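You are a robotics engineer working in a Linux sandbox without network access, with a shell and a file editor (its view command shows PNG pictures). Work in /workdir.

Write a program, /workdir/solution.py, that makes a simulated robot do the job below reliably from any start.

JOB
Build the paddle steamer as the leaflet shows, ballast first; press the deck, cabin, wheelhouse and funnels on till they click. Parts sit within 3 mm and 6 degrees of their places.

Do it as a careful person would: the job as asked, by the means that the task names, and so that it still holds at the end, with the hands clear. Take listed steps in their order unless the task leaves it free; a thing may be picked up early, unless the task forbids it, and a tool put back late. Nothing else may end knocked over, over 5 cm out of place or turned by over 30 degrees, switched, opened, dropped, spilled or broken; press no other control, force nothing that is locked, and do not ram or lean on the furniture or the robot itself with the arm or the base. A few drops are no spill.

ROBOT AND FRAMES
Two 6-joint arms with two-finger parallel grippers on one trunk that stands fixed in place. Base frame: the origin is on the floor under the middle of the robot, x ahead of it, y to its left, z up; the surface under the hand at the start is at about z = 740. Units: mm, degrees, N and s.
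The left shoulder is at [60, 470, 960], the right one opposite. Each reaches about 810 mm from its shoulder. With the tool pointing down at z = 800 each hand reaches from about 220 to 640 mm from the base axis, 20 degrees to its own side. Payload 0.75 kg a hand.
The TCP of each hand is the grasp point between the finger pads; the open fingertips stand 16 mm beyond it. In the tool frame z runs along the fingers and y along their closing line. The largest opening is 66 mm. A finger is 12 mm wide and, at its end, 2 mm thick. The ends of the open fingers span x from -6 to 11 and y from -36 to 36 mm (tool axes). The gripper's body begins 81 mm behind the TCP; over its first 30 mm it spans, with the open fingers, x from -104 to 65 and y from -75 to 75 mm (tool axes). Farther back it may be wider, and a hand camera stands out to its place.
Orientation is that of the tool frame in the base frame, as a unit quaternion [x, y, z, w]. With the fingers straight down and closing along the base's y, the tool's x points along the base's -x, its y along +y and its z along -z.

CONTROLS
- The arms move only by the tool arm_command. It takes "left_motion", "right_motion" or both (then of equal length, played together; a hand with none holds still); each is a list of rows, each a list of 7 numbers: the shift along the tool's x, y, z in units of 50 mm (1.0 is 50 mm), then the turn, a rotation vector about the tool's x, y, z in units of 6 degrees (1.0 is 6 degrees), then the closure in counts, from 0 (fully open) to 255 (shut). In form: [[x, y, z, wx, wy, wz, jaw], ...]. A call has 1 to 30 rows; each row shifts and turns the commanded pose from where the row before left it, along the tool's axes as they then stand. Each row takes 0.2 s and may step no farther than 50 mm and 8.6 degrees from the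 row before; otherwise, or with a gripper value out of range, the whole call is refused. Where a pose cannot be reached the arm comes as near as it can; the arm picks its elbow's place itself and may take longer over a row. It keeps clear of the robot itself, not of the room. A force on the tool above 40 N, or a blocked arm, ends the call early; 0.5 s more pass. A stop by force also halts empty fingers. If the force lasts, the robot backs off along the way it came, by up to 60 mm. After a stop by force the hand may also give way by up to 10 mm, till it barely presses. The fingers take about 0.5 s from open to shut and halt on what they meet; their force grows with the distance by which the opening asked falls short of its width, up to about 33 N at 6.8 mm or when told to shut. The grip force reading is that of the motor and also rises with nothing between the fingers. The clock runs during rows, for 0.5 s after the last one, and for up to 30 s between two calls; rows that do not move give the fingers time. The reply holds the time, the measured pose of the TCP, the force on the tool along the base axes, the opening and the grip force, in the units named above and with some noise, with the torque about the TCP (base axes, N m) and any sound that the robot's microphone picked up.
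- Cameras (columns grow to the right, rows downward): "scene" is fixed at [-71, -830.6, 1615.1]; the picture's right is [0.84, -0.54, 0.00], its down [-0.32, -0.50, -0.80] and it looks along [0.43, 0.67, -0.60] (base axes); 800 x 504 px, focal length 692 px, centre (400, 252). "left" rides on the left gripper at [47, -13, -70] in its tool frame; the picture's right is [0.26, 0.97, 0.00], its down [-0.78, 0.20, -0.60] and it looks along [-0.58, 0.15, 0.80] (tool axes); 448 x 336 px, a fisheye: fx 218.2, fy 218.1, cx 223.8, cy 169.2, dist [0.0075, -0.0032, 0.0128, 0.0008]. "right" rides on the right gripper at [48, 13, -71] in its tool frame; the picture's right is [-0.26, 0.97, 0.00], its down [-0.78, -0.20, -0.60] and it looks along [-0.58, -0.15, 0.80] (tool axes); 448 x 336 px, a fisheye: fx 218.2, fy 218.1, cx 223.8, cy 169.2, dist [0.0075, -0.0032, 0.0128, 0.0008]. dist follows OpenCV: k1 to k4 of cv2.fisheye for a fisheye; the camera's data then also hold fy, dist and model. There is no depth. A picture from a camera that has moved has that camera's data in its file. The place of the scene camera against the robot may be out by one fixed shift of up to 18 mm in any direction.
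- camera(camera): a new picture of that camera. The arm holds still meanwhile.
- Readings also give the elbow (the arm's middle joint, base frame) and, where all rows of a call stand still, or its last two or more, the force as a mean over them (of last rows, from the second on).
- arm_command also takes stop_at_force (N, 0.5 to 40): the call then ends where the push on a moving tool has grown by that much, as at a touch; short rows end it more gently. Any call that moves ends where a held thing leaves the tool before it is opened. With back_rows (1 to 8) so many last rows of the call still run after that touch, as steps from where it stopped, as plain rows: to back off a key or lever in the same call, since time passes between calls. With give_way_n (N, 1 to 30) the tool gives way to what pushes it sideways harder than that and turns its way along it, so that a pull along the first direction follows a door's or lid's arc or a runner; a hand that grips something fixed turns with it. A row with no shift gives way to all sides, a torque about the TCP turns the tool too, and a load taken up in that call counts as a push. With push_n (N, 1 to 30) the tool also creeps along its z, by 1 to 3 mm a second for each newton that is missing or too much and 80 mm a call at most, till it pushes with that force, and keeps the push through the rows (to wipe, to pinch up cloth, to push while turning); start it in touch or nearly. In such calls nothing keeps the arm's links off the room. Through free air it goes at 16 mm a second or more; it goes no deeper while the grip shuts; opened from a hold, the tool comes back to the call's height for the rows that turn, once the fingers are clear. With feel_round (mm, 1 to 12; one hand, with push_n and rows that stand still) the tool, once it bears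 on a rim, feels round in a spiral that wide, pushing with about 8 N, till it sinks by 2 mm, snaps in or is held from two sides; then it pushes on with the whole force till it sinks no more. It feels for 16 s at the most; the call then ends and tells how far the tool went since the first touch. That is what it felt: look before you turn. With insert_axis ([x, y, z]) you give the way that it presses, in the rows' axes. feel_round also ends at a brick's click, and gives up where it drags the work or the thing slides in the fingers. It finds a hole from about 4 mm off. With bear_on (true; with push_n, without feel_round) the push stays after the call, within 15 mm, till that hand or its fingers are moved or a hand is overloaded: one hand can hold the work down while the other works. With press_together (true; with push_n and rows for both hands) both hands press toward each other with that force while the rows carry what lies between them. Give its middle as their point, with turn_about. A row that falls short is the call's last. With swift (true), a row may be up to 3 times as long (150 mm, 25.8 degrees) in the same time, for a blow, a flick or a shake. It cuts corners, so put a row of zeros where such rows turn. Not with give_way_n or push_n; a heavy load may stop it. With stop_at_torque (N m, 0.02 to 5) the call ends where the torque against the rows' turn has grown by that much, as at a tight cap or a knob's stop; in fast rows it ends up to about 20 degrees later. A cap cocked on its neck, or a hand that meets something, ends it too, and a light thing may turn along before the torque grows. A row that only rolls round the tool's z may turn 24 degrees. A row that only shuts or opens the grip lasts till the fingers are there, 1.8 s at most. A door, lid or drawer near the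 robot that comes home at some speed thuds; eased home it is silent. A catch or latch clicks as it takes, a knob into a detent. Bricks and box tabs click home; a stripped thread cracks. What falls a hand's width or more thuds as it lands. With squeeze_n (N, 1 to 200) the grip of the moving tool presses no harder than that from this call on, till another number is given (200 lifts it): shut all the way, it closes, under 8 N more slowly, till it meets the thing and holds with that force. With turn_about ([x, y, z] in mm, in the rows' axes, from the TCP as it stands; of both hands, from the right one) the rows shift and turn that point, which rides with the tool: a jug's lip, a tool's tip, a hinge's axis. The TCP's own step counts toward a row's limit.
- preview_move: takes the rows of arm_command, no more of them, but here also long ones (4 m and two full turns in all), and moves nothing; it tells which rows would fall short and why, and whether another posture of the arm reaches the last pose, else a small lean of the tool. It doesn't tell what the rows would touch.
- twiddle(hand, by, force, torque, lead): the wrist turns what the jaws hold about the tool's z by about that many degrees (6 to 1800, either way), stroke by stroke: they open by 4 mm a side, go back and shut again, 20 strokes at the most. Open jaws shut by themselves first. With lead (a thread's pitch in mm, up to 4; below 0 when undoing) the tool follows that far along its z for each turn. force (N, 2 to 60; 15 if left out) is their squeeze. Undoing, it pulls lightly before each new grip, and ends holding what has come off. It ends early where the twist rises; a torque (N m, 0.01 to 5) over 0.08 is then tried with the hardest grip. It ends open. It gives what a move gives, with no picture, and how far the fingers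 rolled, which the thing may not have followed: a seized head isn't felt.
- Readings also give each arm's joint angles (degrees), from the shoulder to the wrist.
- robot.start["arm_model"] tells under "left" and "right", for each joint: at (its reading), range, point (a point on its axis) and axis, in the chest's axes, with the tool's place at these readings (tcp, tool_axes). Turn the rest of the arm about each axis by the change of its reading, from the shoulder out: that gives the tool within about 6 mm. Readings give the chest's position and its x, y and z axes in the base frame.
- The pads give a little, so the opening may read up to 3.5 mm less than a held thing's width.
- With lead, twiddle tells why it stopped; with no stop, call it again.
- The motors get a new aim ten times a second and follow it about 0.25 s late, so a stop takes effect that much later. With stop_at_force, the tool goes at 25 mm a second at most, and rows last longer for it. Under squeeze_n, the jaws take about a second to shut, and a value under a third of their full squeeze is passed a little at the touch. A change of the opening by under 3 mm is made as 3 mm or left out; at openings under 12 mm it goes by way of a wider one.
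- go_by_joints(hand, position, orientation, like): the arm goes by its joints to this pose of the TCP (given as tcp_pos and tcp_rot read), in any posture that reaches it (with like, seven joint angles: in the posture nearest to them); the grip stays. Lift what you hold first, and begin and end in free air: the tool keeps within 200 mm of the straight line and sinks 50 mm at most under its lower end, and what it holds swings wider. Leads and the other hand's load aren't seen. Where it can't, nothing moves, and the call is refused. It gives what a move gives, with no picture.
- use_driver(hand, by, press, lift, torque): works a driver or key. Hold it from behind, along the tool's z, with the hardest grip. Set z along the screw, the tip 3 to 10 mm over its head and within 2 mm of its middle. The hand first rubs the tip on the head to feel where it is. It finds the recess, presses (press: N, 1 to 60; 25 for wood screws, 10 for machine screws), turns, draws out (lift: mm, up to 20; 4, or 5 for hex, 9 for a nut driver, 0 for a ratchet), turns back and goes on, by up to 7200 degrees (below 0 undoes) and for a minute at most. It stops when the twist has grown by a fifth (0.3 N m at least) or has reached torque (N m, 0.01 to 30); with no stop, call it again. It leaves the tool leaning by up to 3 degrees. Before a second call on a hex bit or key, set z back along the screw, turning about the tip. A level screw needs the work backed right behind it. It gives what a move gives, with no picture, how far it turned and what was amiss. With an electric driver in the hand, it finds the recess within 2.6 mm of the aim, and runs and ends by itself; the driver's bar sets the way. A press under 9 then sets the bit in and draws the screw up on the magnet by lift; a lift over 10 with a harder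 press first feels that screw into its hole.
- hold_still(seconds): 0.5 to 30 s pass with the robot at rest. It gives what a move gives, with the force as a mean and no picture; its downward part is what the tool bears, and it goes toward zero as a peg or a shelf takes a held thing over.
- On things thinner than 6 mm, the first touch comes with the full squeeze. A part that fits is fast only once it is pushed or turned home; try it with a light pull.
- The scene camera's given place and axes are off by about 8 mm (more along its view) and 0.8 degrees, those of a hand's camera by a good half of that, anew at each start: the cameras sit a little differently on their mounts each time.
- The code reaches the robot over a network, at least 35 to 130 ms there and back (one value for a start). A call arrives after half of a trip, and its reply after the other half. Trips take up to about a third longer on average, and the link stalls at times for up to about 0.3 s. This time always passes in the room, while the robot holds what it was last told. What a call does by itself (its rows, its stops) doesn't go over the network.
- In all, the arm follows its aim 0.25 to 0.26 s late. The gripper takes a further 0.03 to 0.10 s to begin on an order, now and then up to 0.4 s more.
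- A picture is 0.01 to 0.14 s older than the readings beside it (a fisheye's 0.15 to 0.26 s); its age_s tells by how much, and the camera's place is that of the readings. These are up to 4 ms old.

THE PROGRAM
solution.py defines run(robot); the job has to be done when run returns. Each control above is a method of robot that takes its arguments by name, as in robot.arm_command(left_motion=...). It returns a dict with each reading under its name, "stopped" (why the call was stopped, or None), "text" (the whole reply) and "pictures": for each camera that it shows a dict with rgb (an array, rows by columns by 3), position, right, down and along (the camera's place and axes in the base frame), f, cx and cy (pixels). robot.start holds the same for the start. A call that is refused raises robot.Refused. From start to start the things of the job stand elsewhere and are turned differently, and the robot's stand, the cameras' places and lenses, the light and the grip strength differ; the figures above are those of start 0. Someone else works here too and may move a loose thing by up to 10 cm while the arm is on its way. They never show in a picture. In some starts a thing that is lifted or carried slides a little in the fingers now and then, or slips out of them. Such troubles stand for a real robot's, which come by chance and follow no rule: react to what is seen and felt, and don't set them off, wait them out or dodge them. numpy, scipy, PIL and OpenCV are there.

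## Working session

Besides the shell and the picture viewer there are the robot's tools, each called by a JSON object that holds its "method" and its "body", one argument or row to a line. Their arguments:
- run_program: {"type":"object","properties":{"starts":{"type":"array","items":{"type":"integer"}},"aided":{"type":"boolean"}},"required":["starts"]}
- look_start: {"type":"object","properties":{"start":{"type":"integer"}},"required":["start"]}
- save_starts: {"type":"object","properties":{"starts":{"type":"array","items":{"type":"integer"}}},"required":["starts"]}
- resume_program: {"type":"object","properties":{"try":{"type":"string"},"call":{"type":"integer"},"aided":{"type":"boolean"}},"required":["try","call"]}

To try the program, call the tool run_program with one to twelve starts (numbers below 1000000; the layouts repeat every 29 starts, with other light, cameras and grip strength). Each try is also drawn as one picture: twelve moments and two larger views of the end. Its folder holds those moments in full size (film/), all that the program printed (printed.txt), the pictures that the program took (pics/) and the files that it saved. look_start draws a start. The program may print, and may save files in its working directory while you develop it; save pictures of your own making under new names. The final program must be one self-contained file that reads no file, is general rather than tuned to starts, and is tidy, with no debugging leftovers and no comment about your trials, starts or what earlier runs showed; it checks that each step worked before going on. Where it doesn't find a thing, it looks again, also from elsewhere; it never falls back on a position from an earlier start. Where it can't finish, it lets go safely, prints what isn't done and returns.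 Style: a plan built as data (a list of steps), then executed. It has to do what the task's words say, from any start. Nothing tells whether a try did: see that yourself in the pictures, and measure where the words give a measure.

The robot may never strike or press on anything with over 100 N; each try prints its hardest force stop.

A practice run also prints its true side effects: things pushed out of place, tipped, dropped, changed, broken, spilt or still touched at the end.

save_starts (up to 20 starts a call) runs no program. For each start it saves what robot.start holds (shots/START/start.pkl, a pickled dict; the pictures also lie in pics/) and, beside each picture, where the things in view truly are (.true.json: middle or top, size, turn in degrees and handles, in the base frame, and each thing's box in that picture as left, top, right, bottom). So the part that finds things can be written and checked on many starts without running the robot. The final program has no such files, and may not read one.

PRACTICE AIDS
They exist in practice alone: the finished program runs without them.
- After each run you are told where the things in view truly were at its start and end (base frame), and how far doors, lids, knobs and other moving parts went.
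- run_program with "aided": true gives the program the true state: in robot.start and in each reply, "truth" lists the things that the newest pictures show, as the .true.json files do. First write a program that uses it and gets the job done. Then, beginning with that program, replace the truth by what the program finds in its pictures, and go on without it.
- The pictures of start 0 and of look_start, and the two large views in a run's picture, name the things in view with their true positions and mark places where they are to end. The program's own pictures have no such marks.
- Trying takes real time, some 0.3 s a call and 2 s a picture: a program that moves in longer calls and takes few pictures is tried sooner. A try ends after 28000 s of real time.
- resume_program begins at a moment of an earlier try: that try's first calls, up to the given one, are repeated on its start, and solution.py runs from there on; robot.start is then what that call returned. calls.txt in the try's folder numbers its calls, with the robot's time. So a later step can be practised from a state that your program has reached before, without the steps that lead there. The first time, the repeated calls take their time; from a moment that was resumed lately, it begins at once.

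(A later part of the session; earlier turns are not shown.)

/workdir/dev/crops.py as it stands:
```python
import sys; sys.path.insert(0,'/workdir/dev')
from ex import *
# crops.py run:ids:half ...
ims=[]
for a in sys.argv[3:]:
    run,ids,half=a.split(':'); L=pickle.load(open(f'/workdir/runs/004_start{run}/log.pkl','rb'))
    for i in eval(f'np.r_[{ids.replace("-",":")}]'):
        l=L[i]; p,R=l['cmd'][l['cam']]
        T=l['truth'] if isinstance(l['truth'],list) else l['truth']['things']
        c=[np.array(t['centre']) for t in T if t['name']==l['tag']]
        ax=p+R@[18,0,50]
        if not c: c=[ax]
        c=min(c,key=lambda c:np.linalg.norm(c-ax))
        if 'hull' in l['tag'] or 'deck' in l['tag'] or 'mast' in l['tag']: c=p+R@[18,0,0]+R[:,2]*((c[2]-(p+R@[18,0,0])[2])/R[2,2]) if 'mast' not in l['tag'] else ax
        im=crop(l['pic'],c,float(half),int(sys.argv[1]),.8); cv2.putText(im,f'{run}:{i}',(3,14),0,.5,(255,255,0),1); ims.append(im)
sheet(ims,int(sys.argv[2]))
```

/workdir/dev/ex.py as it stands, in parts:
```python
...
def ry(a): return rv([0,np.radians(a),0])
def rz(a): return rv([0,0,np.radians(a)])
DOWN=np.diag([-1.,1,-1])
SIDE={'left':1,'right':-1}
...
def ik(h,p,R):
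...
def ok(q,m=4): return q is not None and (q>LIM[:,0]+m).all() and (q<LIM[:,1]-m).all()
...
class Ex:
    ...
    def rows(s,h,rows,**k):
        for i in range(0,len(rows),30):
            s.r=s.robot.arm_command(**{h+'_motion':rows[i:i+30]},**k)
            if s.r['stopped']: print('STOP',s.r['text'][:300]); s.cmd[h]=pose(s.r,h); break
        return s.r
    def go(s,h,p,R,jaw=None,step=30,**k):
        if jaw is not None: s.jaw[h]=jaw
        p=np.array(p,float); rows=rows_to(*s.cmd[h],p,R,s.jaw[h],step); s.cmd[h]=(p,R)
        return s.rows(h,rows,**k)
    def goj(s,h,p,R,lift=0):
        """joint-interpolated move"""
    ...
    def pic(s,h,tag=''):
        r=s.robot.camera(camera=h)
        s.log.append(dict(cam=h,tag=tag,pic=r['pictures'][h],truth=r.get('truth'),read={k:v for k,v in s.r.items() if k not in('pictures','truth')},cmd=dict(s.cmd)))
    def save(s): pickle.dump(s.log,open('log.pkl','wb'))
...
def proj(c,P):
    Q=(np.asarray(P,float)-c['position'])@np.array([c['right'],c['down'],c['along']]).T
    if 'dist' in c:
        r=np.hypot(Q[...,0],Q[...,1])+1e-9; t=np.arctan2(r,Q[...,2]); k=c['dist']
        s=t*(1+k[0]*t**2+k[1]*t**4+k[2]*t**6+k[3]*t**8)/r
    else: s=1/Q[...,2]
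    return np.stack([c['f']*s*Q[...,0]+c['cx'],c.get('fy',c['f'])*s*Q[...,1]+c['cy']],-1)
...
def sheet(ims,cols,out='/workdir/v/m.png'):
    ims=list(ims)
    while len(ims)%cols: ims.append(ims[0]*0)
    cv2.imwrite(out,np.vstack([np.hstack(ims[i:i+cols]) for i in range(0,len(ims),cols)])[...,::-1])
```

View /workdir/v/m.png

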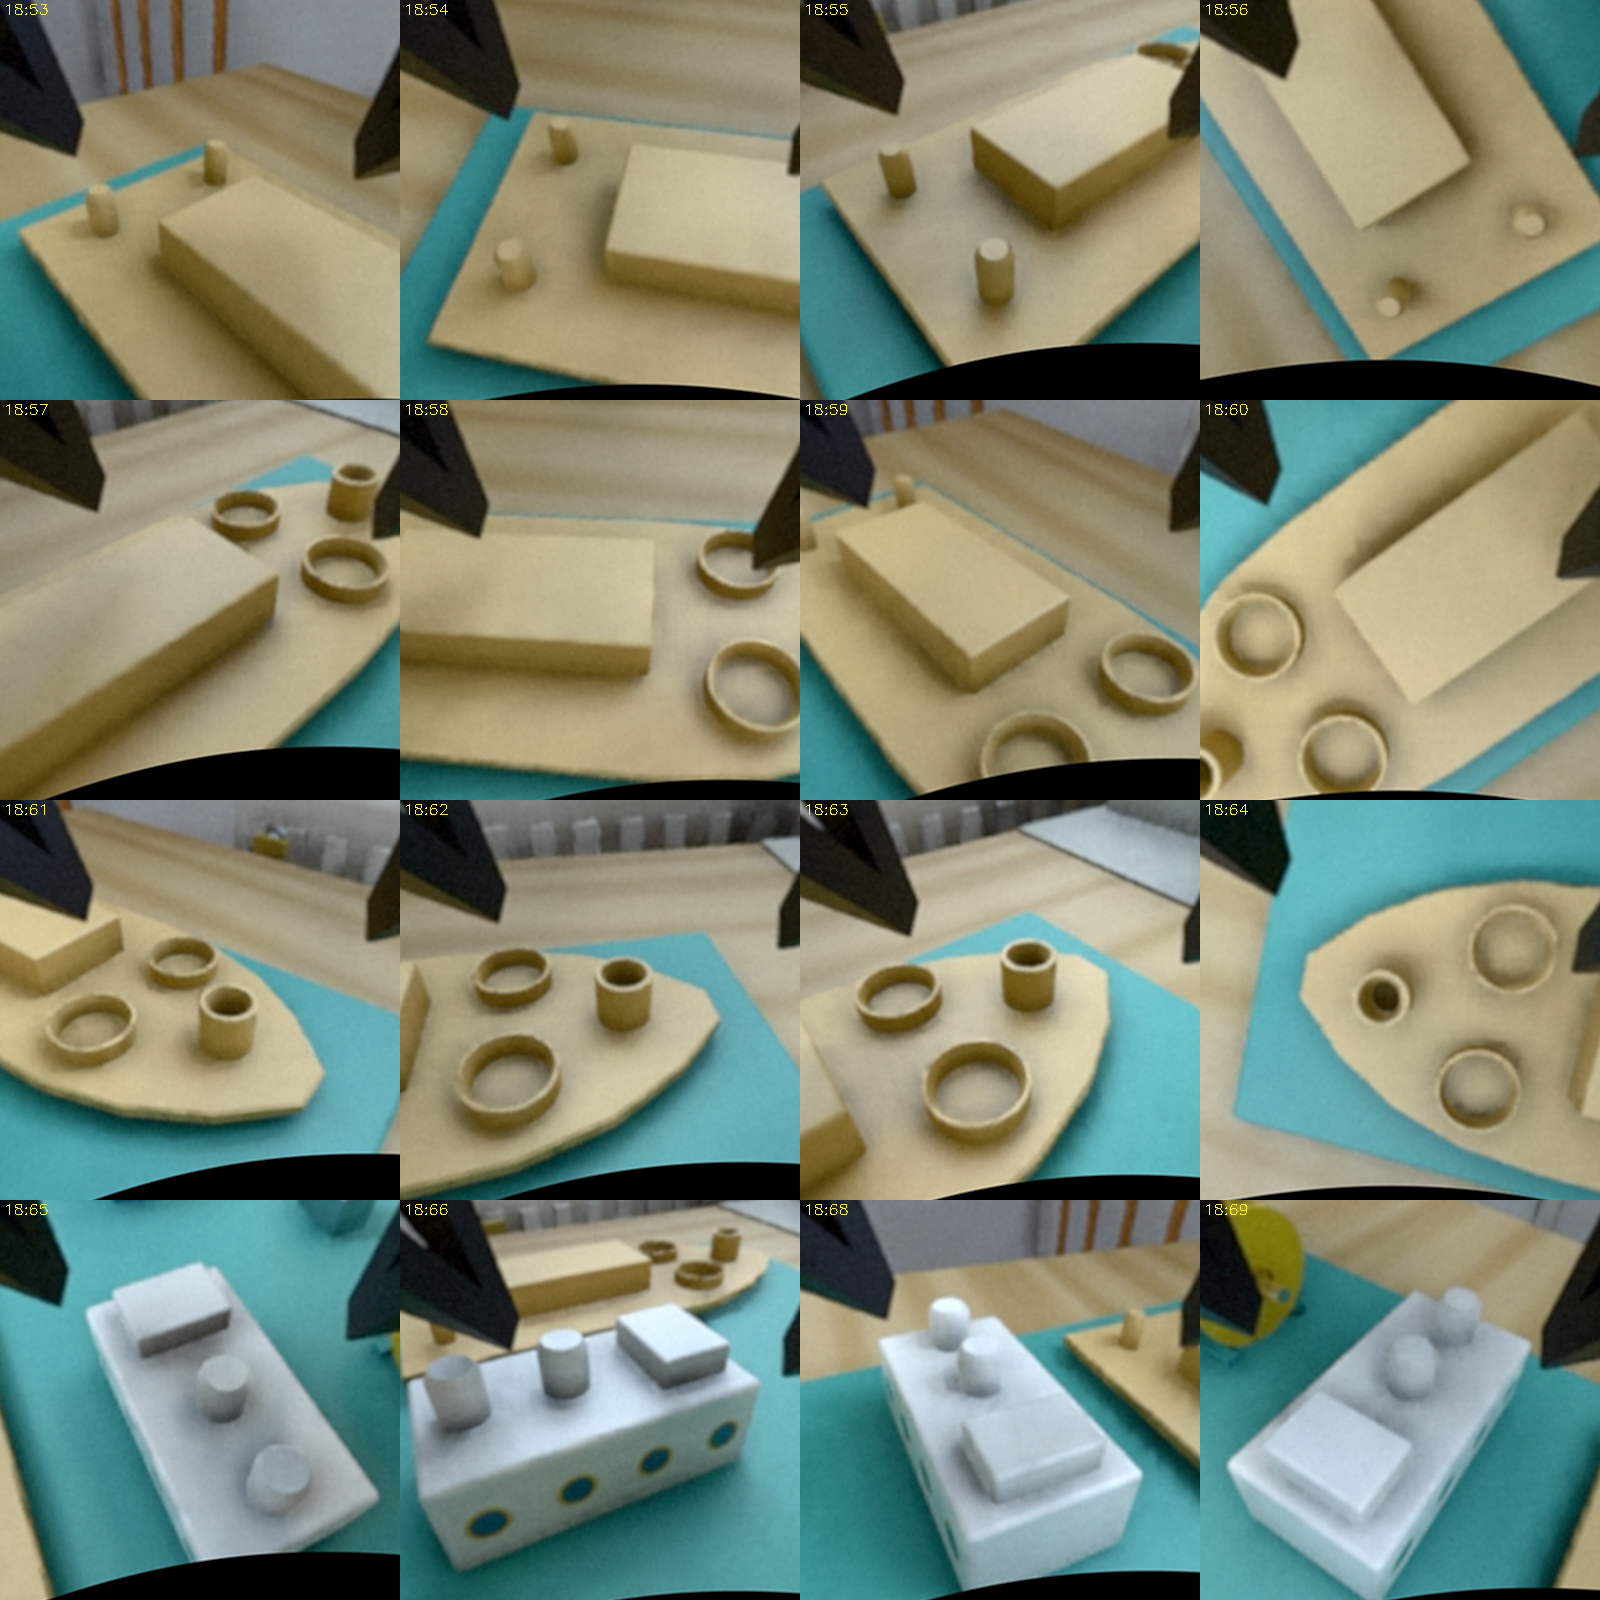

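```bash
cd /workdir && python3 dev/crops.py 320 5 12:70-75:34 18:70-75:34 18:41-46:65 18:75-80:34 12:16-21:20
```

```text
(no output)
```

View /workdir/v/m.png

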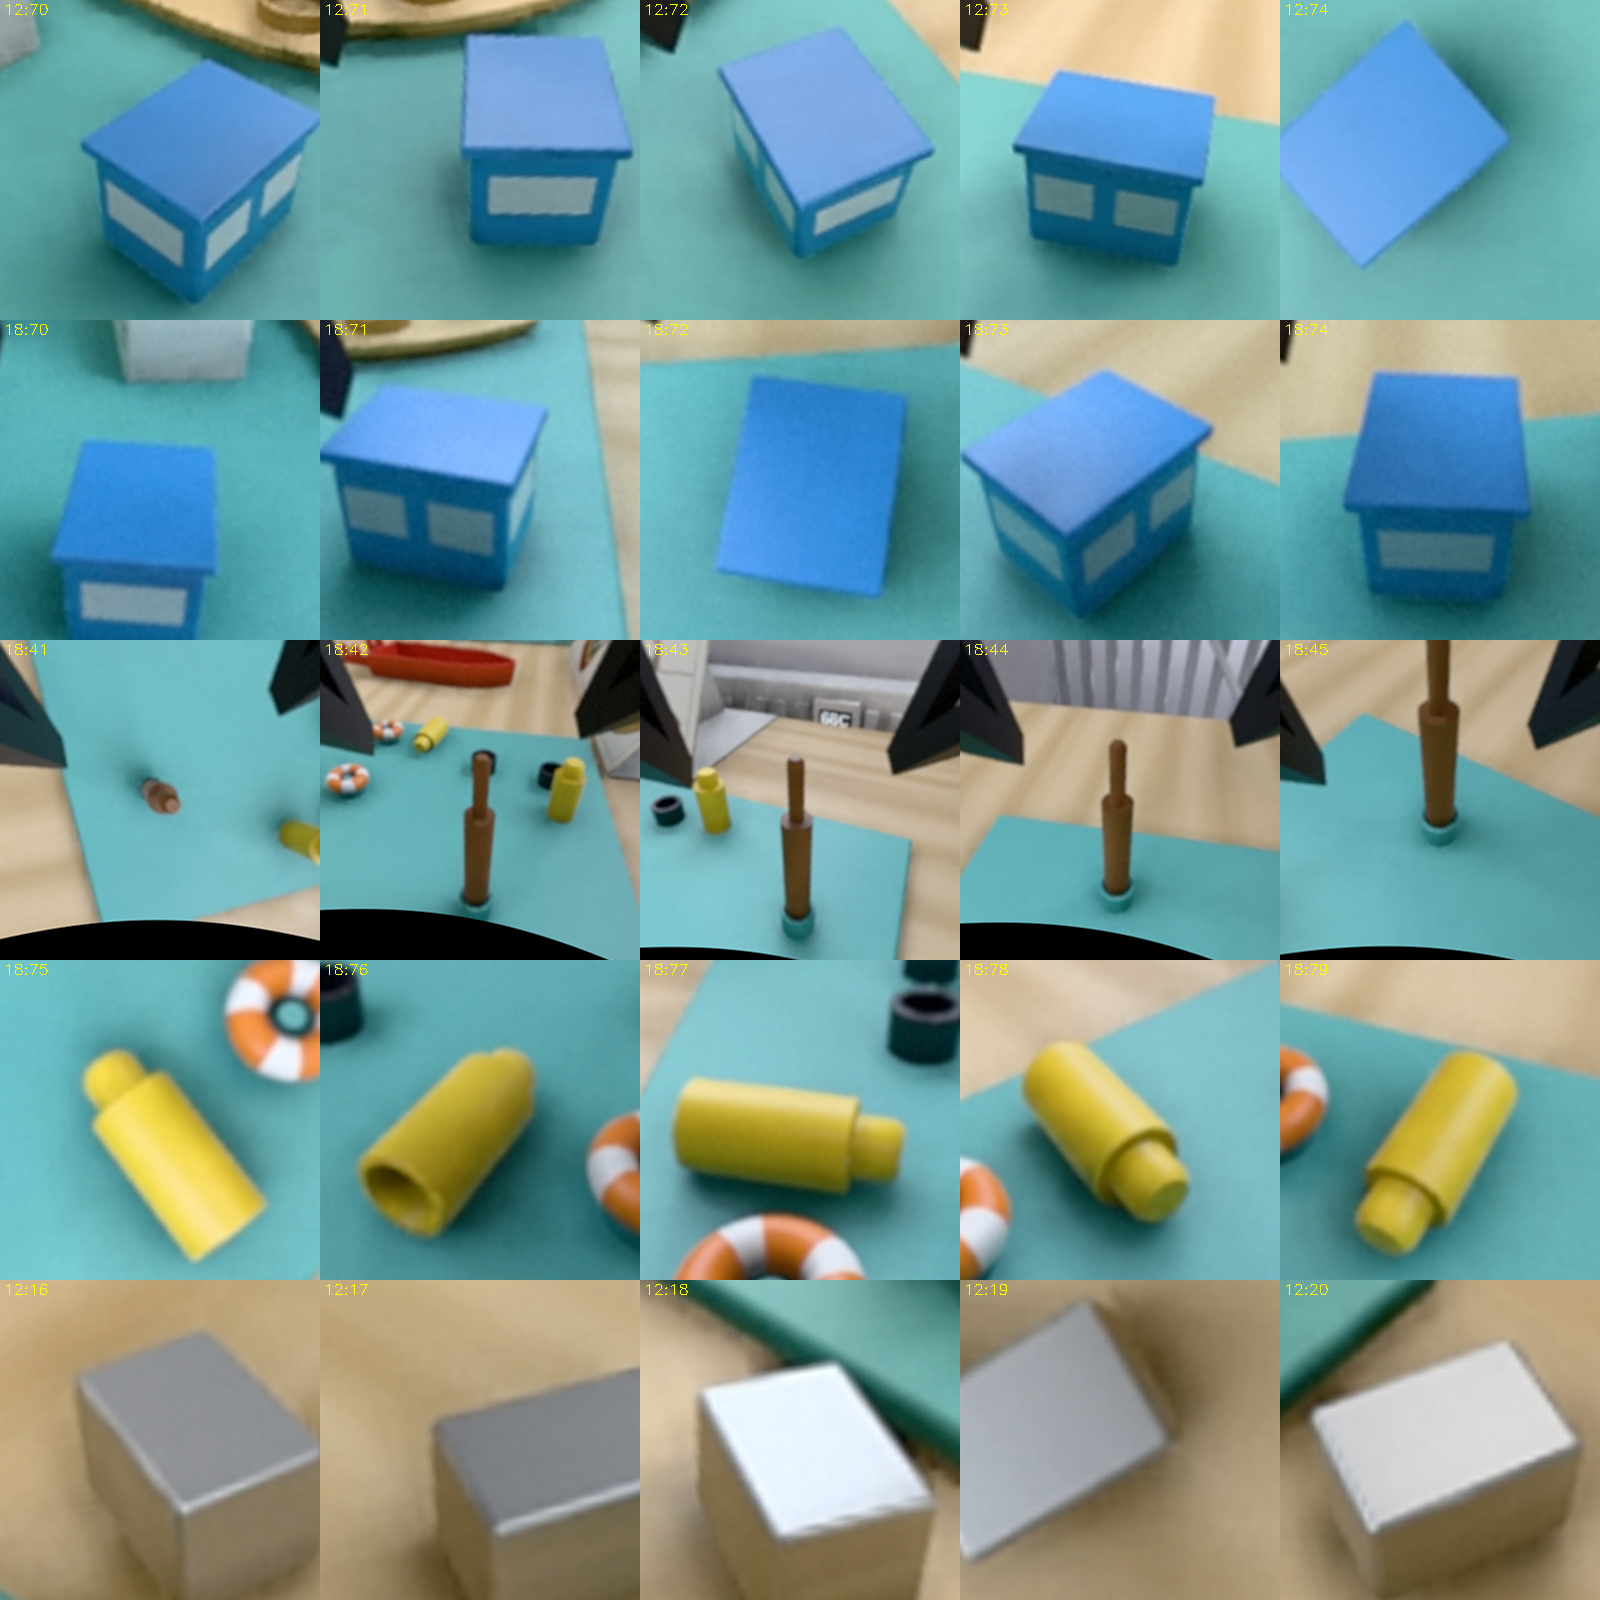

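```bash
cd /workdir
cat > solution.py <<'E'
import sys; sys.path.insert(0,'/workdir/dev')
from ex import *
def run(robot):
    e=Ex(robot)
    e.goj('left',[330,420,950],DOWN); e.goj('right',[330,-420,950],DOWN)
    # leaflet
    n=np.array([-.89,0,.454]); up=np.array([.454,0,.89])
    for h,y,v,d in (('right',-110,55,125),('right',-150,140,130),('right',-150,220,130),('right',-50,140,130),('left',110,55,125),('left',50,220,130),('left',150,180,140)):
        c=np.array([716,y,740])+up*v; best=None
        for R in Rot.random(20000,random_state=1).as_matrix():
            p=c-R@[20,0,d-75]; cam=p+R@[48,0,-72]; s=(cam-c)@n/np.linalg.norm(cam-c)
            if s<.8: continue
            g=p+np.array([[x,yy,z] for x in(-104,65) for yy in(-75,75) for z in(-81,-111)]+[[0,36,16],[0,-36,16]])@R.T
            if g[:,2].min()<830-(40 if v<60 else 0) or ((g-c)@n).min()<22: continue
            q=ik(h,p,R)
            if ok(q,8) and q[4]>12 and abs(q[3])<80 and (best is None or s>best[0]): best=(s,p,R)
        if best: e.goj(h,best[1]-[50,0,-20],best[2],lift=30); e.go(h,best[1],best[2]); e.pic(h,'leaf'); e.go(h,best[1]-[50,0,-20],best[2])
        if y==-50: e.goj('right',[330,-420,950],DOWN,lift=30)
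    e.goj('left',[330,420,950],DOWN,lift=30)
    # fingers seen by own camera, against the table
    for h in SIDE:
        e.goj(h,[330,200*SIDE[h],830],DOWN)
        for jaw in (0,64,128,170,200,230,255,0):
            e.jaw[h]=jaw; e.rows(h,[[0]*6+[jaw]]*4); e.pic(h,'jaw')
        e.goj(h,[330,420*SIDE[h],950],DOWN)
    # left gripper seen by right camera
    e.goj('left',[380,100,900],DOWN)
    e.goj('right',[380,-70,915],rz(90)@DOWN@ry(-55))
    for yaw in (90,45,0,-45,-90):
        e.goj('left',[380,100,900],rz(yaw)@DOWN); e.pic('right','grip')
    e.goj('right',[330,-420,950],DOWN); e.goj('left',[330,420,950],DOWN)
    # small steps
    h='left'; p0=np.array([540,400,860.]); R=DOWN
    e.goj(h,p0,R)
    for ax in range(3):
        p=p0.copy()
        for k,d in enumerate([1]*10+[-1]*20+[1]*10):
            p=p+np.eye(3)[ax]*d; e.go(h,p,R)
            if k%2: e.pic(h,f'step{ax}')
            else: e.log.append(dict(tag=f'step{ax}',read={k:v for k,v in e.r.items() if k not in('pictures','truth')},cmd=dict(e.cmd)))
    e.save()
E
```

```text
(no output)
```

{"method": "run_program", "body": {
  "starts": [18,3]
}}

```text
start 18: the program ran to its end; ended at 204 s after 251 calls; force stops 0; side effects: none; picture: runs/005_start18/film.png
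truly, at the start (base frame, mm): toy steamer hull middle [484.0, 31.0, 760.0], turned -8.0 degrees; ballast block middle [504.0, 369.0, 758.0], turned -86.0 degrees; ballast block middle [518.0, 288.0, 758.0], turned 64.0 degrees; paddle wheel middle [503.0, 465.0, 774.0], turned -86.0 degrees; funnel top middle [655.0, -238.0, 755.0], turned -172.0 degrees; toy lifebuoy middle [500.0, -195.0, 760.0], turned -90.0 degrees; toy barrel middle [487.0, -365.0, 762.0], turned -70.0 degrees; funnel top middle [598.0, -229.0, 755.0], turned 122.0 degrees; toy lifebuoy middle [500.0, -275.0, 760.0], turned -90.0 degrees; toy barrel middle [446.0, -256.0, 762.0], turned 167.0 degrees; toy mast middle [610.0, -360.0, 796.0], turned -90.0 degrees; toy pennant middle [427.0, -387.0, 759.0], turned -52.0 degrees; steamer deck middle [712.0, 406.0, 761.0], turned -86.0 degrees; steamer cabin middle [604.0, 456.0, 770.0], turned -86.0 degrees; wheelhouse middle [584.0, 309.0, 763.0], turned 173.0 degrees; steamer funnel middle [544.0, -196.0, 758.0], turned -99.0 degrees
truly, at the end (base frame, mm): toy steamer hull middle [484.0, 31.0, 760.0], turned -8.0 degrees; ballast block middle [504.0, 369.0, 758.0], turned -86.0 degrees; ballast block middle [518.0, 288.0, 758.0], turned 64.0 degrees; paddle wheel middle [503.0, 465.0, 774.0], turned -86.0 degrees; toy barrel middle [487.0, -365.0, 762.0], turned -70.0 degrees; toy mast middle [610.0, -360.0, 796.0], turned -90.0 degrees; toy pennant middle [427.0, -387.0, 759.0], turned -52.0 degrees; steamer deck middle [712.0, 406.0, 761.0], turned -86.0 degrees; steamer cabin middle [604.0, 456.0, 770.0], turned -86.0 degrees; wheelhouse middle [584.0, 309.0, 763.0], turned 173.0 degrees; steamer funnel middle [660.0, -275.0, 771.0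], turned -90.0 degrees; large toy parts board middle [612.0, 401.0, 746.0], turned -86.0 degrees; small toy parts board middle [540.0, -280.0, 751.0], turned -90.0 degrees; radiator bleed key middle [926.0, 445.0, 740.0], turned to -0.0 degrees (shut 0.0, open 90.0)
truly, parts that move: radiator bleed key turns from 0 (shut) to 90 (open) degrees: -0 at the start, -0 to -0 on the way, -0 at the end

start 3: the program ran to its end; ended at 202 s after 251 calls; force stops 0; side effects: none; picture: runs/005_start3/film.png
truly, at the start (base frame, mm): toy steamer hull middle [490.0, 67.0, 760.0], turned -148.0 degrees; ballast block middle [460.0, 494.0, 750.0], turned -99.0 degrees; ballast block middle [521.0, 324.0, 758.0], turned 86.0 degrees; paddle wheel middle [543.0, 446.0, 774.0], turned -90.0 degrees; funnel top middle [561.0, -211.0, 755.0], turned 116.0 degrees; toy lifebuoy middle [500.0, -195.0, 760.0], turned -90.0 degrees; toy barrel middle [427.0, -366.0, 762.0], turned 57.0 degrees; funnel top middle [624.0, -203.0, 755.0], turned 151.0 degrees; toy lifebuoy middle [500.0, -275.0, 760.0], turned -90.0 degrees; toy barrel middle [355.0, -392.0, 750.0], turned -83.0 degrees; toy mast middle [610.0, -360.0, 796.0], turned -90.0 degrees; toy pennant middle [363.0, -273.0, 744.0], turned 82.0 degrees; steamer deck middle [749.0, 373.0, 761.0], turned -90.0 degrees; steamer cabin middle [643.0, 430.0, 770.0], turned -90.0 degrees; wheelhouse middle [612.0, 288.0, 763.0], turned 25.0 degrees; steamer funnel middle [663.0, -234.0, 758.0], turned -112.0 degrees
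truly, at the end (base frame, mm): toy steamer hull middle [490.0, 67.0, 760.0], turned -148.0 degrees; ballast block middle [460.0, 494.0, 750.0], turned -99.0 degrees; ballast block middle [521.0, 324.0, 758.0], turned 86.0 degrees; paddle wheel middle [543.0, 446.0, 774.0], turned -90.0 degrees; toy barrel middle [427.0, -366.0, 762.0], turned 57.0 degrees; toy lifebuoy middle [500.0, -275.0, 760.0], turned -90.0 degrees; toy barrel middle [355.0, -392.0, 750.0], turned -83.0 degrees; toy mast middle [610.0, -360.0, 796.0], turned -90.0 degrees; toy pennant middle [363.0, -273.0, 744.0], turned 82.0 degrees; steamer deck middle [749.0, 373.0, 761.0], turned -90.0 degrees; steamer cabin middle [643.0, 430.0, 770.0], turned -90.0 degrees; wheelhouse middle [612.0, 288.0, 763.0], turned 25.0 degrees; steamer funnel middle [663.0, -234.0, 758.0], turned -112.0 degrees; steamer funnel middle [660.0, -275.0, 771.0], turned -90.0 degrees; large toy parts board middle [649.0, 375.0, 746.0], turned -90.0 degrees; small toy parts board middle [540.0, -280.0, 751.0], turned -90.0 degrees
```

```bash
cd /workdir && python3 -c "
import sys; sys.path.insert(0,'dev')
from ex import *
L=pickle.load(open('runs/005_start3/log.pkl','rb'))
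ims=[]
n=np.array([-.89,0,.454]); up=np.array([.454,0,.89])
for l,(y,v) in zip([l for l in L if l['tag']=='leaf'],((-110,55),(-150,140),(-150,220),(-50,140),(110,55),(50,220),(150,180))):
    g=np.linspace(-110,110,780); g2=np.linspace(-70,70,496)
    P=np.array([716,y,740])+up*v-g[None,:,None]*np.array([0,1,0])-g2[:,None,None]*up
    uv=proj(l['pic'],P).astype('f4'); ims.append(cv2.remap(l['pic']['rgb'],uv[...,0],uv[...,1],cv2.INTER_CUBIC))
print(len(ims)); sheet(ims[:6],2)
for ax in range(3):
    S=[l for l in L if l['tag']==f'step{ax}']
    print(ax)
    for l in S[1::2]: print(l['cmd']['left'][0]-[540,400,860], np.array(l['read']['left_tcp_pos'])-[540,400,860], l['read']['left_force'], np.array(l['read']['left_joint angles'])[[0,1,3,4,5,6]]-ik('left',*l['cmd']['left']))
"
```

```text
4
0
[2. 0. 0.] [-1.9 -5.3 -2.7] [-3.7, -0.2, -0.8] [ 0.34  0.06  0.45  0.9   0.09 -0.26]
[4. 0. 0.] [-0.1 -5.6 -3.3] [-4.8, -0.4, 0.4] [ 0.37  0.19  0.39  0.9   0.11 -0.23]
[6. 0. 0.] [ 1.3 -5.1 -2.3] [-3.9, 1.0, 0.0] [ 0.3  -0.07  0.64  0.9   0.03 -0.2 ]
[8. 0. 0.] [ 3.9 -5.3 -3.4] [-4.3, 0.8, -0.6] [ 0.34  0.16  0.4   0.9   0.04 -0.26]
[10.  0.  0.] [ 6.9 -4.1 -2.7] [-4.4, -0.4, 0.3] [ 0.17  0.19  0.16  0.9   0.15 -0.33]
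[8. 0. 0.] [ 7.4 -4.1 -3. ] [0.6, 0.2, 1.0] [ 0.14  0.66 -0.5   0.9   0.44 -0.36]
[6. 0. 0.] [ 6.6 -4.1 -4.9] [1.9, 0.6, 0.1] [ 0.1   1.03 -0.86  0.9   0.33 -0.4 ]
[4. 0. 0.] [ 2.3 -3.3 -9.7] [3.6, -1.2, -0.5] [ 0.07  1.39 -0.41  0.9   0.21 -0.43]
[2. 0. 0.] [  0.   -2.9 -10.9] [3.6, -1.0, -0.6] [ 0.04  1.56 -0.35  0.9   0.19 -0.46]
[0. 0. 0.] [ -1.8  -2.5 -10.7] [4.8, -0.5, -0.5] [ 0.    1.62 -0.59  0.9   0.27 -0.5 ]
[-2.  0.  0.] [ -3.3  -2.4 -10.5] [4.8, -0.2, -1.3] [-0.03  1.58 -0.62  0.9   0.25 -0.53]
[-4.  0.  0.] [ -5.   -2.3 -10.6] [4.3, -0.8, -1.3] [-0.07  1.63 -0.55  0.9   0.22 -0.57]
[-6.  0.  0.] [ -6.8  -2.2 -10.6] [3.7, -0.9, -0.9] [-0.1   1.69 -0.68  1.    0.29 -0.6 ]
[-8.  0.  0.] [ -9.   -1.9 -10.4] [4.2, 0.1, -0.8] [-0.14  1.64 -0.59  1.    0.26 -0.64]
[-10.   0.   0.] [-11.1  -1.6 -10.5] [4.8, -1.8, -1.4] [-0.17  1.59 -0.61  1.    0.32 -0.67]
[-8.  0.  0.] [-12.   -1.4 -10. ] [0.0, -0.7, -1.7] [-0.14  1.24  0.01  1.    0.36 -0.64]
[-6.  0.  0.] [-9.2 -2.1 -7.4] [-1.9, 1.0, -0.9] [-0.1   0.89  0.12  1.    0.19 -0.6 ]
[-4.  0.  0.] [-8.4 -2.3 -6.2] [-3.2, -0.2, -0.9] [-0.07  0.53  0.45  1.    0.02 -0.57]
[-2.  0.  0.] [-4.9 -2.6 -3.4] [-3.0, 0.6, 0.1] [-0.03  0.28  0.28  1.    0.05 -0.53]
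[0. 0. 0.] [-2.7 -3.1 -3.7] [-4.9, 0.8, 0.2] [ 0.    0.32  0.31  1.   -0.03 -0.5 ]
1
[0. 2. 0.] [-2.4 -3.1 -3.3] [-2.0, -0.1, 0.9] [ 0.24  0.37  0.02  1.    0.11 -0.26]
[0. 4. 0.] [-2.4 -1.8 -3.5] [-2.1, -0.4, 0.8] [ 0.37  0.42 -0.07  1.    0.15 -0.23]
[0. 6. 0.] [-2.2  0.5 -3.1] [-0.8, -0.8, 0.5] [ 0.31  0.57 -0.16  1.    0.29 -0.29]
[0. 8. 0.] [-1.6  1.7 -3.3] [0.4, -0.5, 0.1] [ 0.44  0.62 -0.24  1.    0.22 -0.26]
[ 0. 10.  0.] [-0.9  5.  -3.4] [0.1, -1.2, 0.9] [ 0.27  0.66 -0.32  1.    0.26 -0.43]
[0. 8. 0.] [-1.   5.1 -3.5] [-0.9, -0.2, 0.1] [ 0.04  0.62 -0.24  1.    0.22 -0.66]
[0. 6. 0.] [-1.   5.1 -3.5] [-0.6, 0.2, 0.5] [-0.19  0.57 -0.16  1.    0.19 -0.89]
[0. 4. 0.] [-1.3  3.  -3.4] [-0.2, -0.6, -0.1] [-0.23  0.52 -0.07  1.    0.25 -0.83]
[0. 2. 0.] [-1.8  1.4 -3.2] [-3.3, 1.0, 0.9] [-0.26  0.47  0.02  1.    0.21 -0.76]
[0. 0. 0.] [-1.9  0.5 -3.3] [-0.6, 0.7, 0.2] [-0.4   0.42  0.01  1.    0.27 -0.9 ]
[ 0. -2.  0.] [-2.3 -0.8 -3.3] [-2.0, 1.6, -0.1] [-0.43  0.36  0.11  1.    0.23 -1.03]
[ 0. -4.  0.] [-2.8 -3.8 -3.1] [-3.2, 1.4, -0.1] [-0.36  0.31  0.1   1.    0.29 -0.86]
[ 0. -6.  0.] [-2.4 -5.2 -2.7] [-1.7, 0.4, 1.1] [-0.4   0.25  0.1   1.    0.24 -0.9 ]
[ 0. -8.  0.] [-2.8 -8.3 -2.5] [-4.3, 1.2, -0.1] [-0.23  0.2   0.1   1.    0.4  -0.83]
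[  0. -10.   0.] [ -2.8 -10.3  -2.5] [-2.6, 1.5, -1.0] [-0.26  0.24  0.21  1.    0.25 -0.86]
[ 0. -8.  0.] [ -2.6 -10.6  -2.4] [-2.4, 0.7, 0.9] [-0.03  0.3   0.1   1.    0.3  -0.63]
[ 0. -6.  0.] [ -2.4 -10.7  -2.4] [-2.1, 0.4, 0.2] [ 0.2   0.35 -0.1   1.    0.34 -0.4 ]
[ 0. -4.  0.] [-2.3 -9.3 -2.3] [0.0, -0.7, -0.3] [ 0.34  0.41 -0.2   1.    0.39 -0.26]
[ 0. -2.  0.] [-1.9 -8.1 -2.4] [-1.6, 0.8, 0.0] [ 0.37  0.46 -0.29  1.    0.43 -0.23]
[0. 0. 0.] [-1.4 -6.3 -2.7] [2.2, -0.6, -0.5] [ 0.4   0.52 -0.29  1.    0.27 -0.2 ]
2
[0. 0. 2.] [-1.8 -5.5 -3.1] [2.9, -0.7, -1.3] [ 0.3   0.68 -0.16  1.    0.08 -0.3 ]
[0. 0. 4.] [-2.9 -4.7 -2.8] [1.0, -0.9, -0.3] [ 0.2   0.84  0.08  1.    0.08 -0.3 ]
[0. 0. 6.] [-3.9 -4.1 -2.5] [-1.3, -0.3, -1.0] [ 0.2   0.99  0.12  1.    0.09 -0.4 ]
[0. 0. 8.] [-4.7 -4.3 -2.3] [-0.2, 0.2, -1.5] [ 0.2   1.15  0.26  1.    0.09 -0.4 ]
[ 0.  0. 10.] [-5.1 -4.1 -1.9] [0.1, -0.5, -1.7] [ 0.2   1.2   0.41  1.   -0.01 -0.4 ]
[0. 0. 8.] [-4.7 -3.7 -1.6] [0.2, -0.3, -1.5] [ 0.1   1.05  0.16  1.    0.29 -0.4 ]
[0. 0. 6.] [-3.5 -3.9 -1.3] [0.8, -0.5, 0.3] [ 0.1   0.89  0.02  1.    0.29 -0.4 ]
[0. 0. 4.] [-2.7 -3.9 -1.3] [0.4, -0.4, -0.2] [ 0.1   0.74 -0.12  1.    0.38 -0.4 ]
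[0. 0. 2.] [-1.7 -4.1 -1.1] [-0.3, -0.4, 0.2] [ 0.1   0.58 -0.26  1.    0.48 -0.4 ]
[0. 0. 0.] [-0.8 -4.1 -1.1] [0.1, -0.7, 0.1] [ 0.1   0.42 -0.39  1.    0.47 -0.4 ]
[ 0.  0. -2.] [ 0.  -4.  -1.4] [1.6, -0.1, 1.2] [ 0.1   0.26 -0.52  1.    0.46 -0.4 ]
[ 0.  0. -4.] [ 0.6 -4.1 -1.7] [-0.5, -0.1, 1.3] [ 0.1   0.09 -0.65  1.    0.56 -0.4 ]
[ 0.  0. -6.] [ 0.2 -4.  -4.2] [-0.6, -0.8, 0.5] [ 0.1   0.13 -0.47  1.    0.45 -0.4 ]
[ 0.  0. -8.] [ 0.8 -4.1 -6.5] [-0.4, -0.5, 1.1] [ 0.1   0.16 -0.6   1.    0.44 -0.4 ]
[  0.   0. -10.] [ 1.  -3.9 -7.8] [0.9, -1.2, 1.2] [ 0.1  -0.01 -0.52  1.    0.33 -0.4 ]
[ 0.  0. -8.] [-0.3 -3.7 -8.1] [-0.9, -0.2, 0.6] [ 0.1   0.26 -0.4   1.    0.34 -0.4 ]
[ 0.  0. -6.] [-0.9 -3.6 -8.1] [-0.2, 0.1, 0.7] [ 0.1   0.43 -0.27  1.    0.15 -0.4 ]
[ 0.  0. -4.] [-2.1 -3.5 -8.4] [-1.4, 0.5, -0.3] [ 0.1   0.59 -0.15  1.    0.26 -0.4 ]
[ 0.  0. -2.] [-3.  -3.3 -7.8] [-1.5, -0.1, -0.5] [ 0.1   0.76 -0.02  1.    0.36 -0.4 ]
[0. 0. 0.] [-3.  -3.3 -7.6] [-1.2, 1.1, -0.9] [ 0.1   0.92  0.01  1.    0.17 -0.4 ]
```

View /workdir/v/m.png

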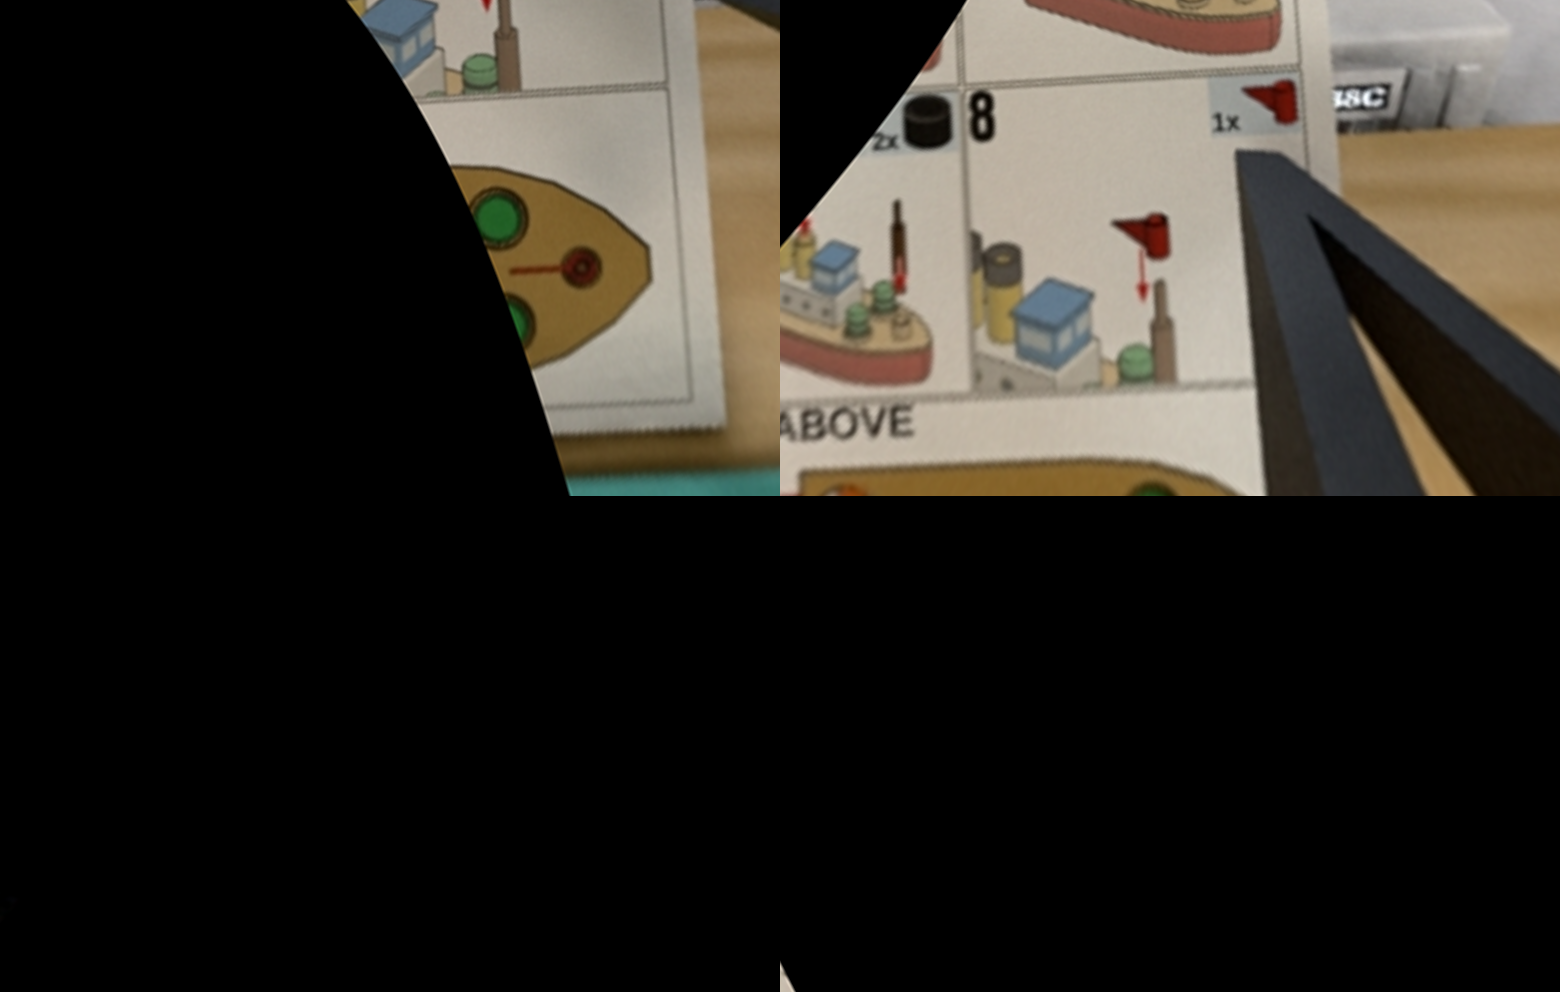

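```bash
cd /workdir && python3 -c "
import sys; sys.path.insert(0,'dev')
from ex import *
L=pickle.load(open('runs/005_start18/log.pkl','rb'))
def g(l): return cv2.resize((255*(l['pic']['rgb']/255.)**.55).astype('u1'),None,fx=1.2,fy=1.2,interpolation=2)
J=[l for l in L if l['tag']=='jaw']
print([(l['read'][l['cam']+'_finger_gap'],l['read'][l['cam']+'_finger_force']) for l in J])
sheet([g(l) for l in L if l['tag']=='grip']+[g(J[i]) for i in (0,3,6,14)]+[g(l) for l in L if l['tag']=='leaf'][1:],3)
"
```

```text
[(66.0, 0.1), (48.9, 0.1), (33.0, 0.0), (21.9, 0.2), (14.1, 0.1), (6.0, 0.0), (0.0, 25.9), (66.0, 0.0), (66.0, 0.0), (48.9, 0.0), (33.0, 0.0), (21.9, 0.0), (14.1, 0.0), (6.0, 0.0), (0.0, 26.0), (66.0, 0.0)]
```

View /workdir/v/m.png

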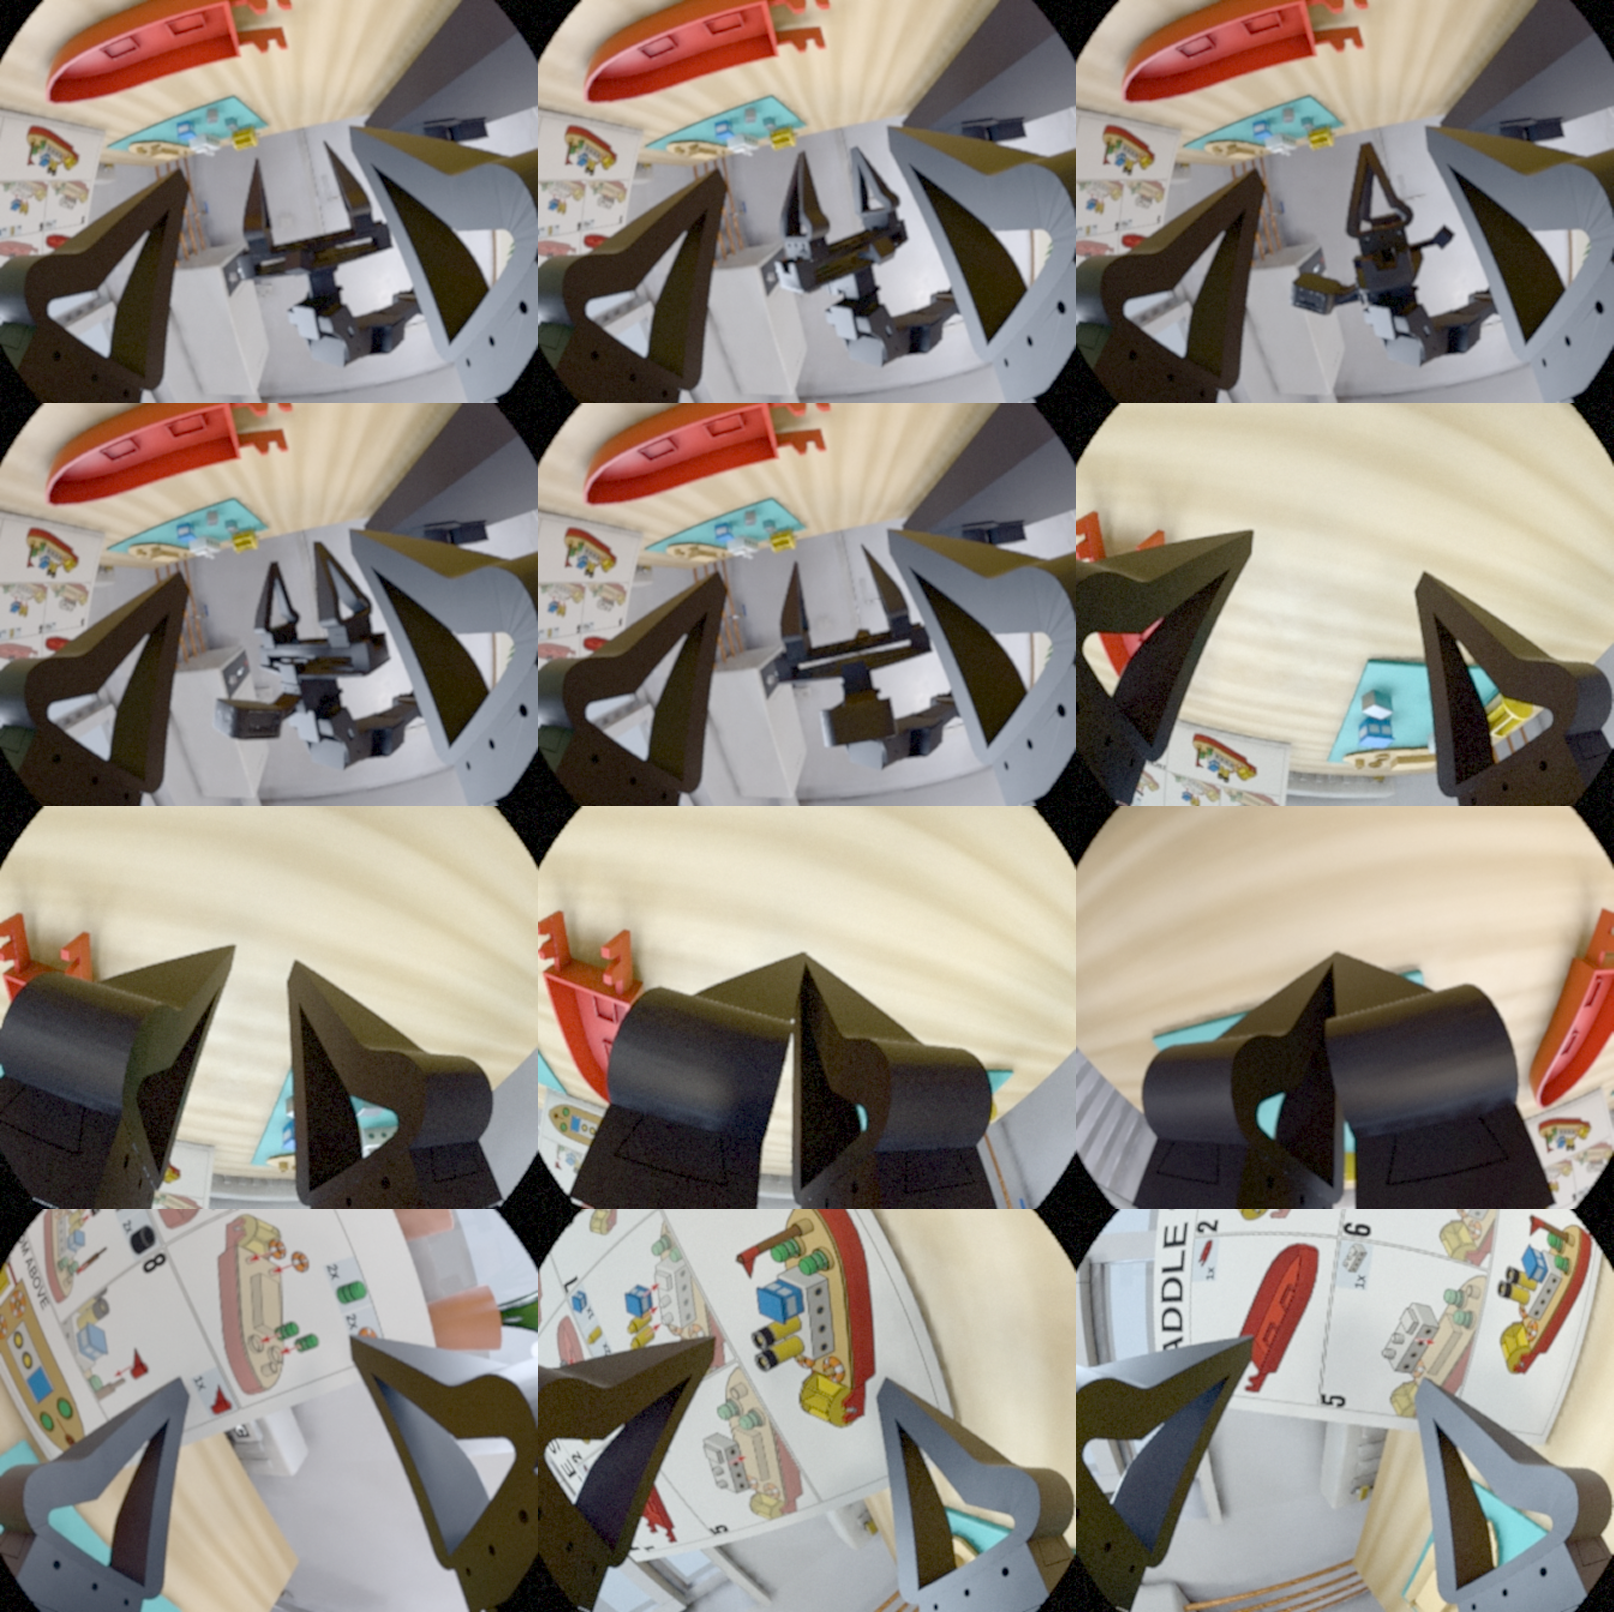

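```bash
cd /workdir && cat > dev/rect.py <<'E'
import sys; sys.path.insert(0,'/workdir/dev')
from ex import *
def things(l): return l['truth'] if isinstance(l['truth'],list) else l['truth']['things']
def rect(c,o,ex,ey,xr,yr,s=5,gamma=.8):
    X=np.arange(xr[0],xr[1],1/s); Y=np.arange(yr[1],yr[0],-1/s)
    P=np.array(o)+X[None,:,None]*ex+Y[:,None,None]*ey; uv=proj(c,P).astype('f4')
    im=cv2.remap(c['rgb'],uv[...,0],uv[...,1],cv2.INTER_CUBIC); im=(255*(im/255.)**gamma).astype('u1')
    for x in range(-300,300,10):
        for y in range(-300,300,10):
            p=(int((x-xr[0])*s),int((yr[1]-y)*s)); cv2.circle(im,p,1,(0,0,255),-1)
            if x%50==0 and y%50==0: cv2.putText(im,f'{x},{y}',p,0,.4,(0,0,0),1)
    return im
if __name__=='__main__':
    ims=[]
    L=pickle.load(open('/workdir/runs/004_start18/log.pkl','rb'))
    R=rz(-86)
    for i in (56,64): ims.append(rect(L[i]['pic'],[712,406,760],R[:,0],R[:,1],(-125,125),(-65,65),3.2))
    L=pickle.load(open('/workdir/runs/004_start12/log.pkl','rb'))
    R=rz(-28)
    for i,z in ((4,776),(11,776),(6,745),(11,745)): ims.append(rect(L[i]['pic'],np.array([456,-116,z])+R[:,0]*24,R[:,0],R[:,1],(-165,85) if i==4 else (-125,125),(-65,65),3.2))
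    ims.append(rect(L[3]['pic'],np.array([456,-116,740])+R[:,0]*24+R[:,1]*30,R[:,0],np.array([0,0,1]),(-205,45),(-30,100),3.2))
    ims.append(rect(L[5]['pic'],np.array([456,-116,740])+R[:,0]*24-R[:,1]*30,R[:,0],np.array([0,0,1]),(-205,45),(-30,100),3.2))
    sheet(ims,2)
E
python3 dev/rect.py
```

```text
(no output)
```

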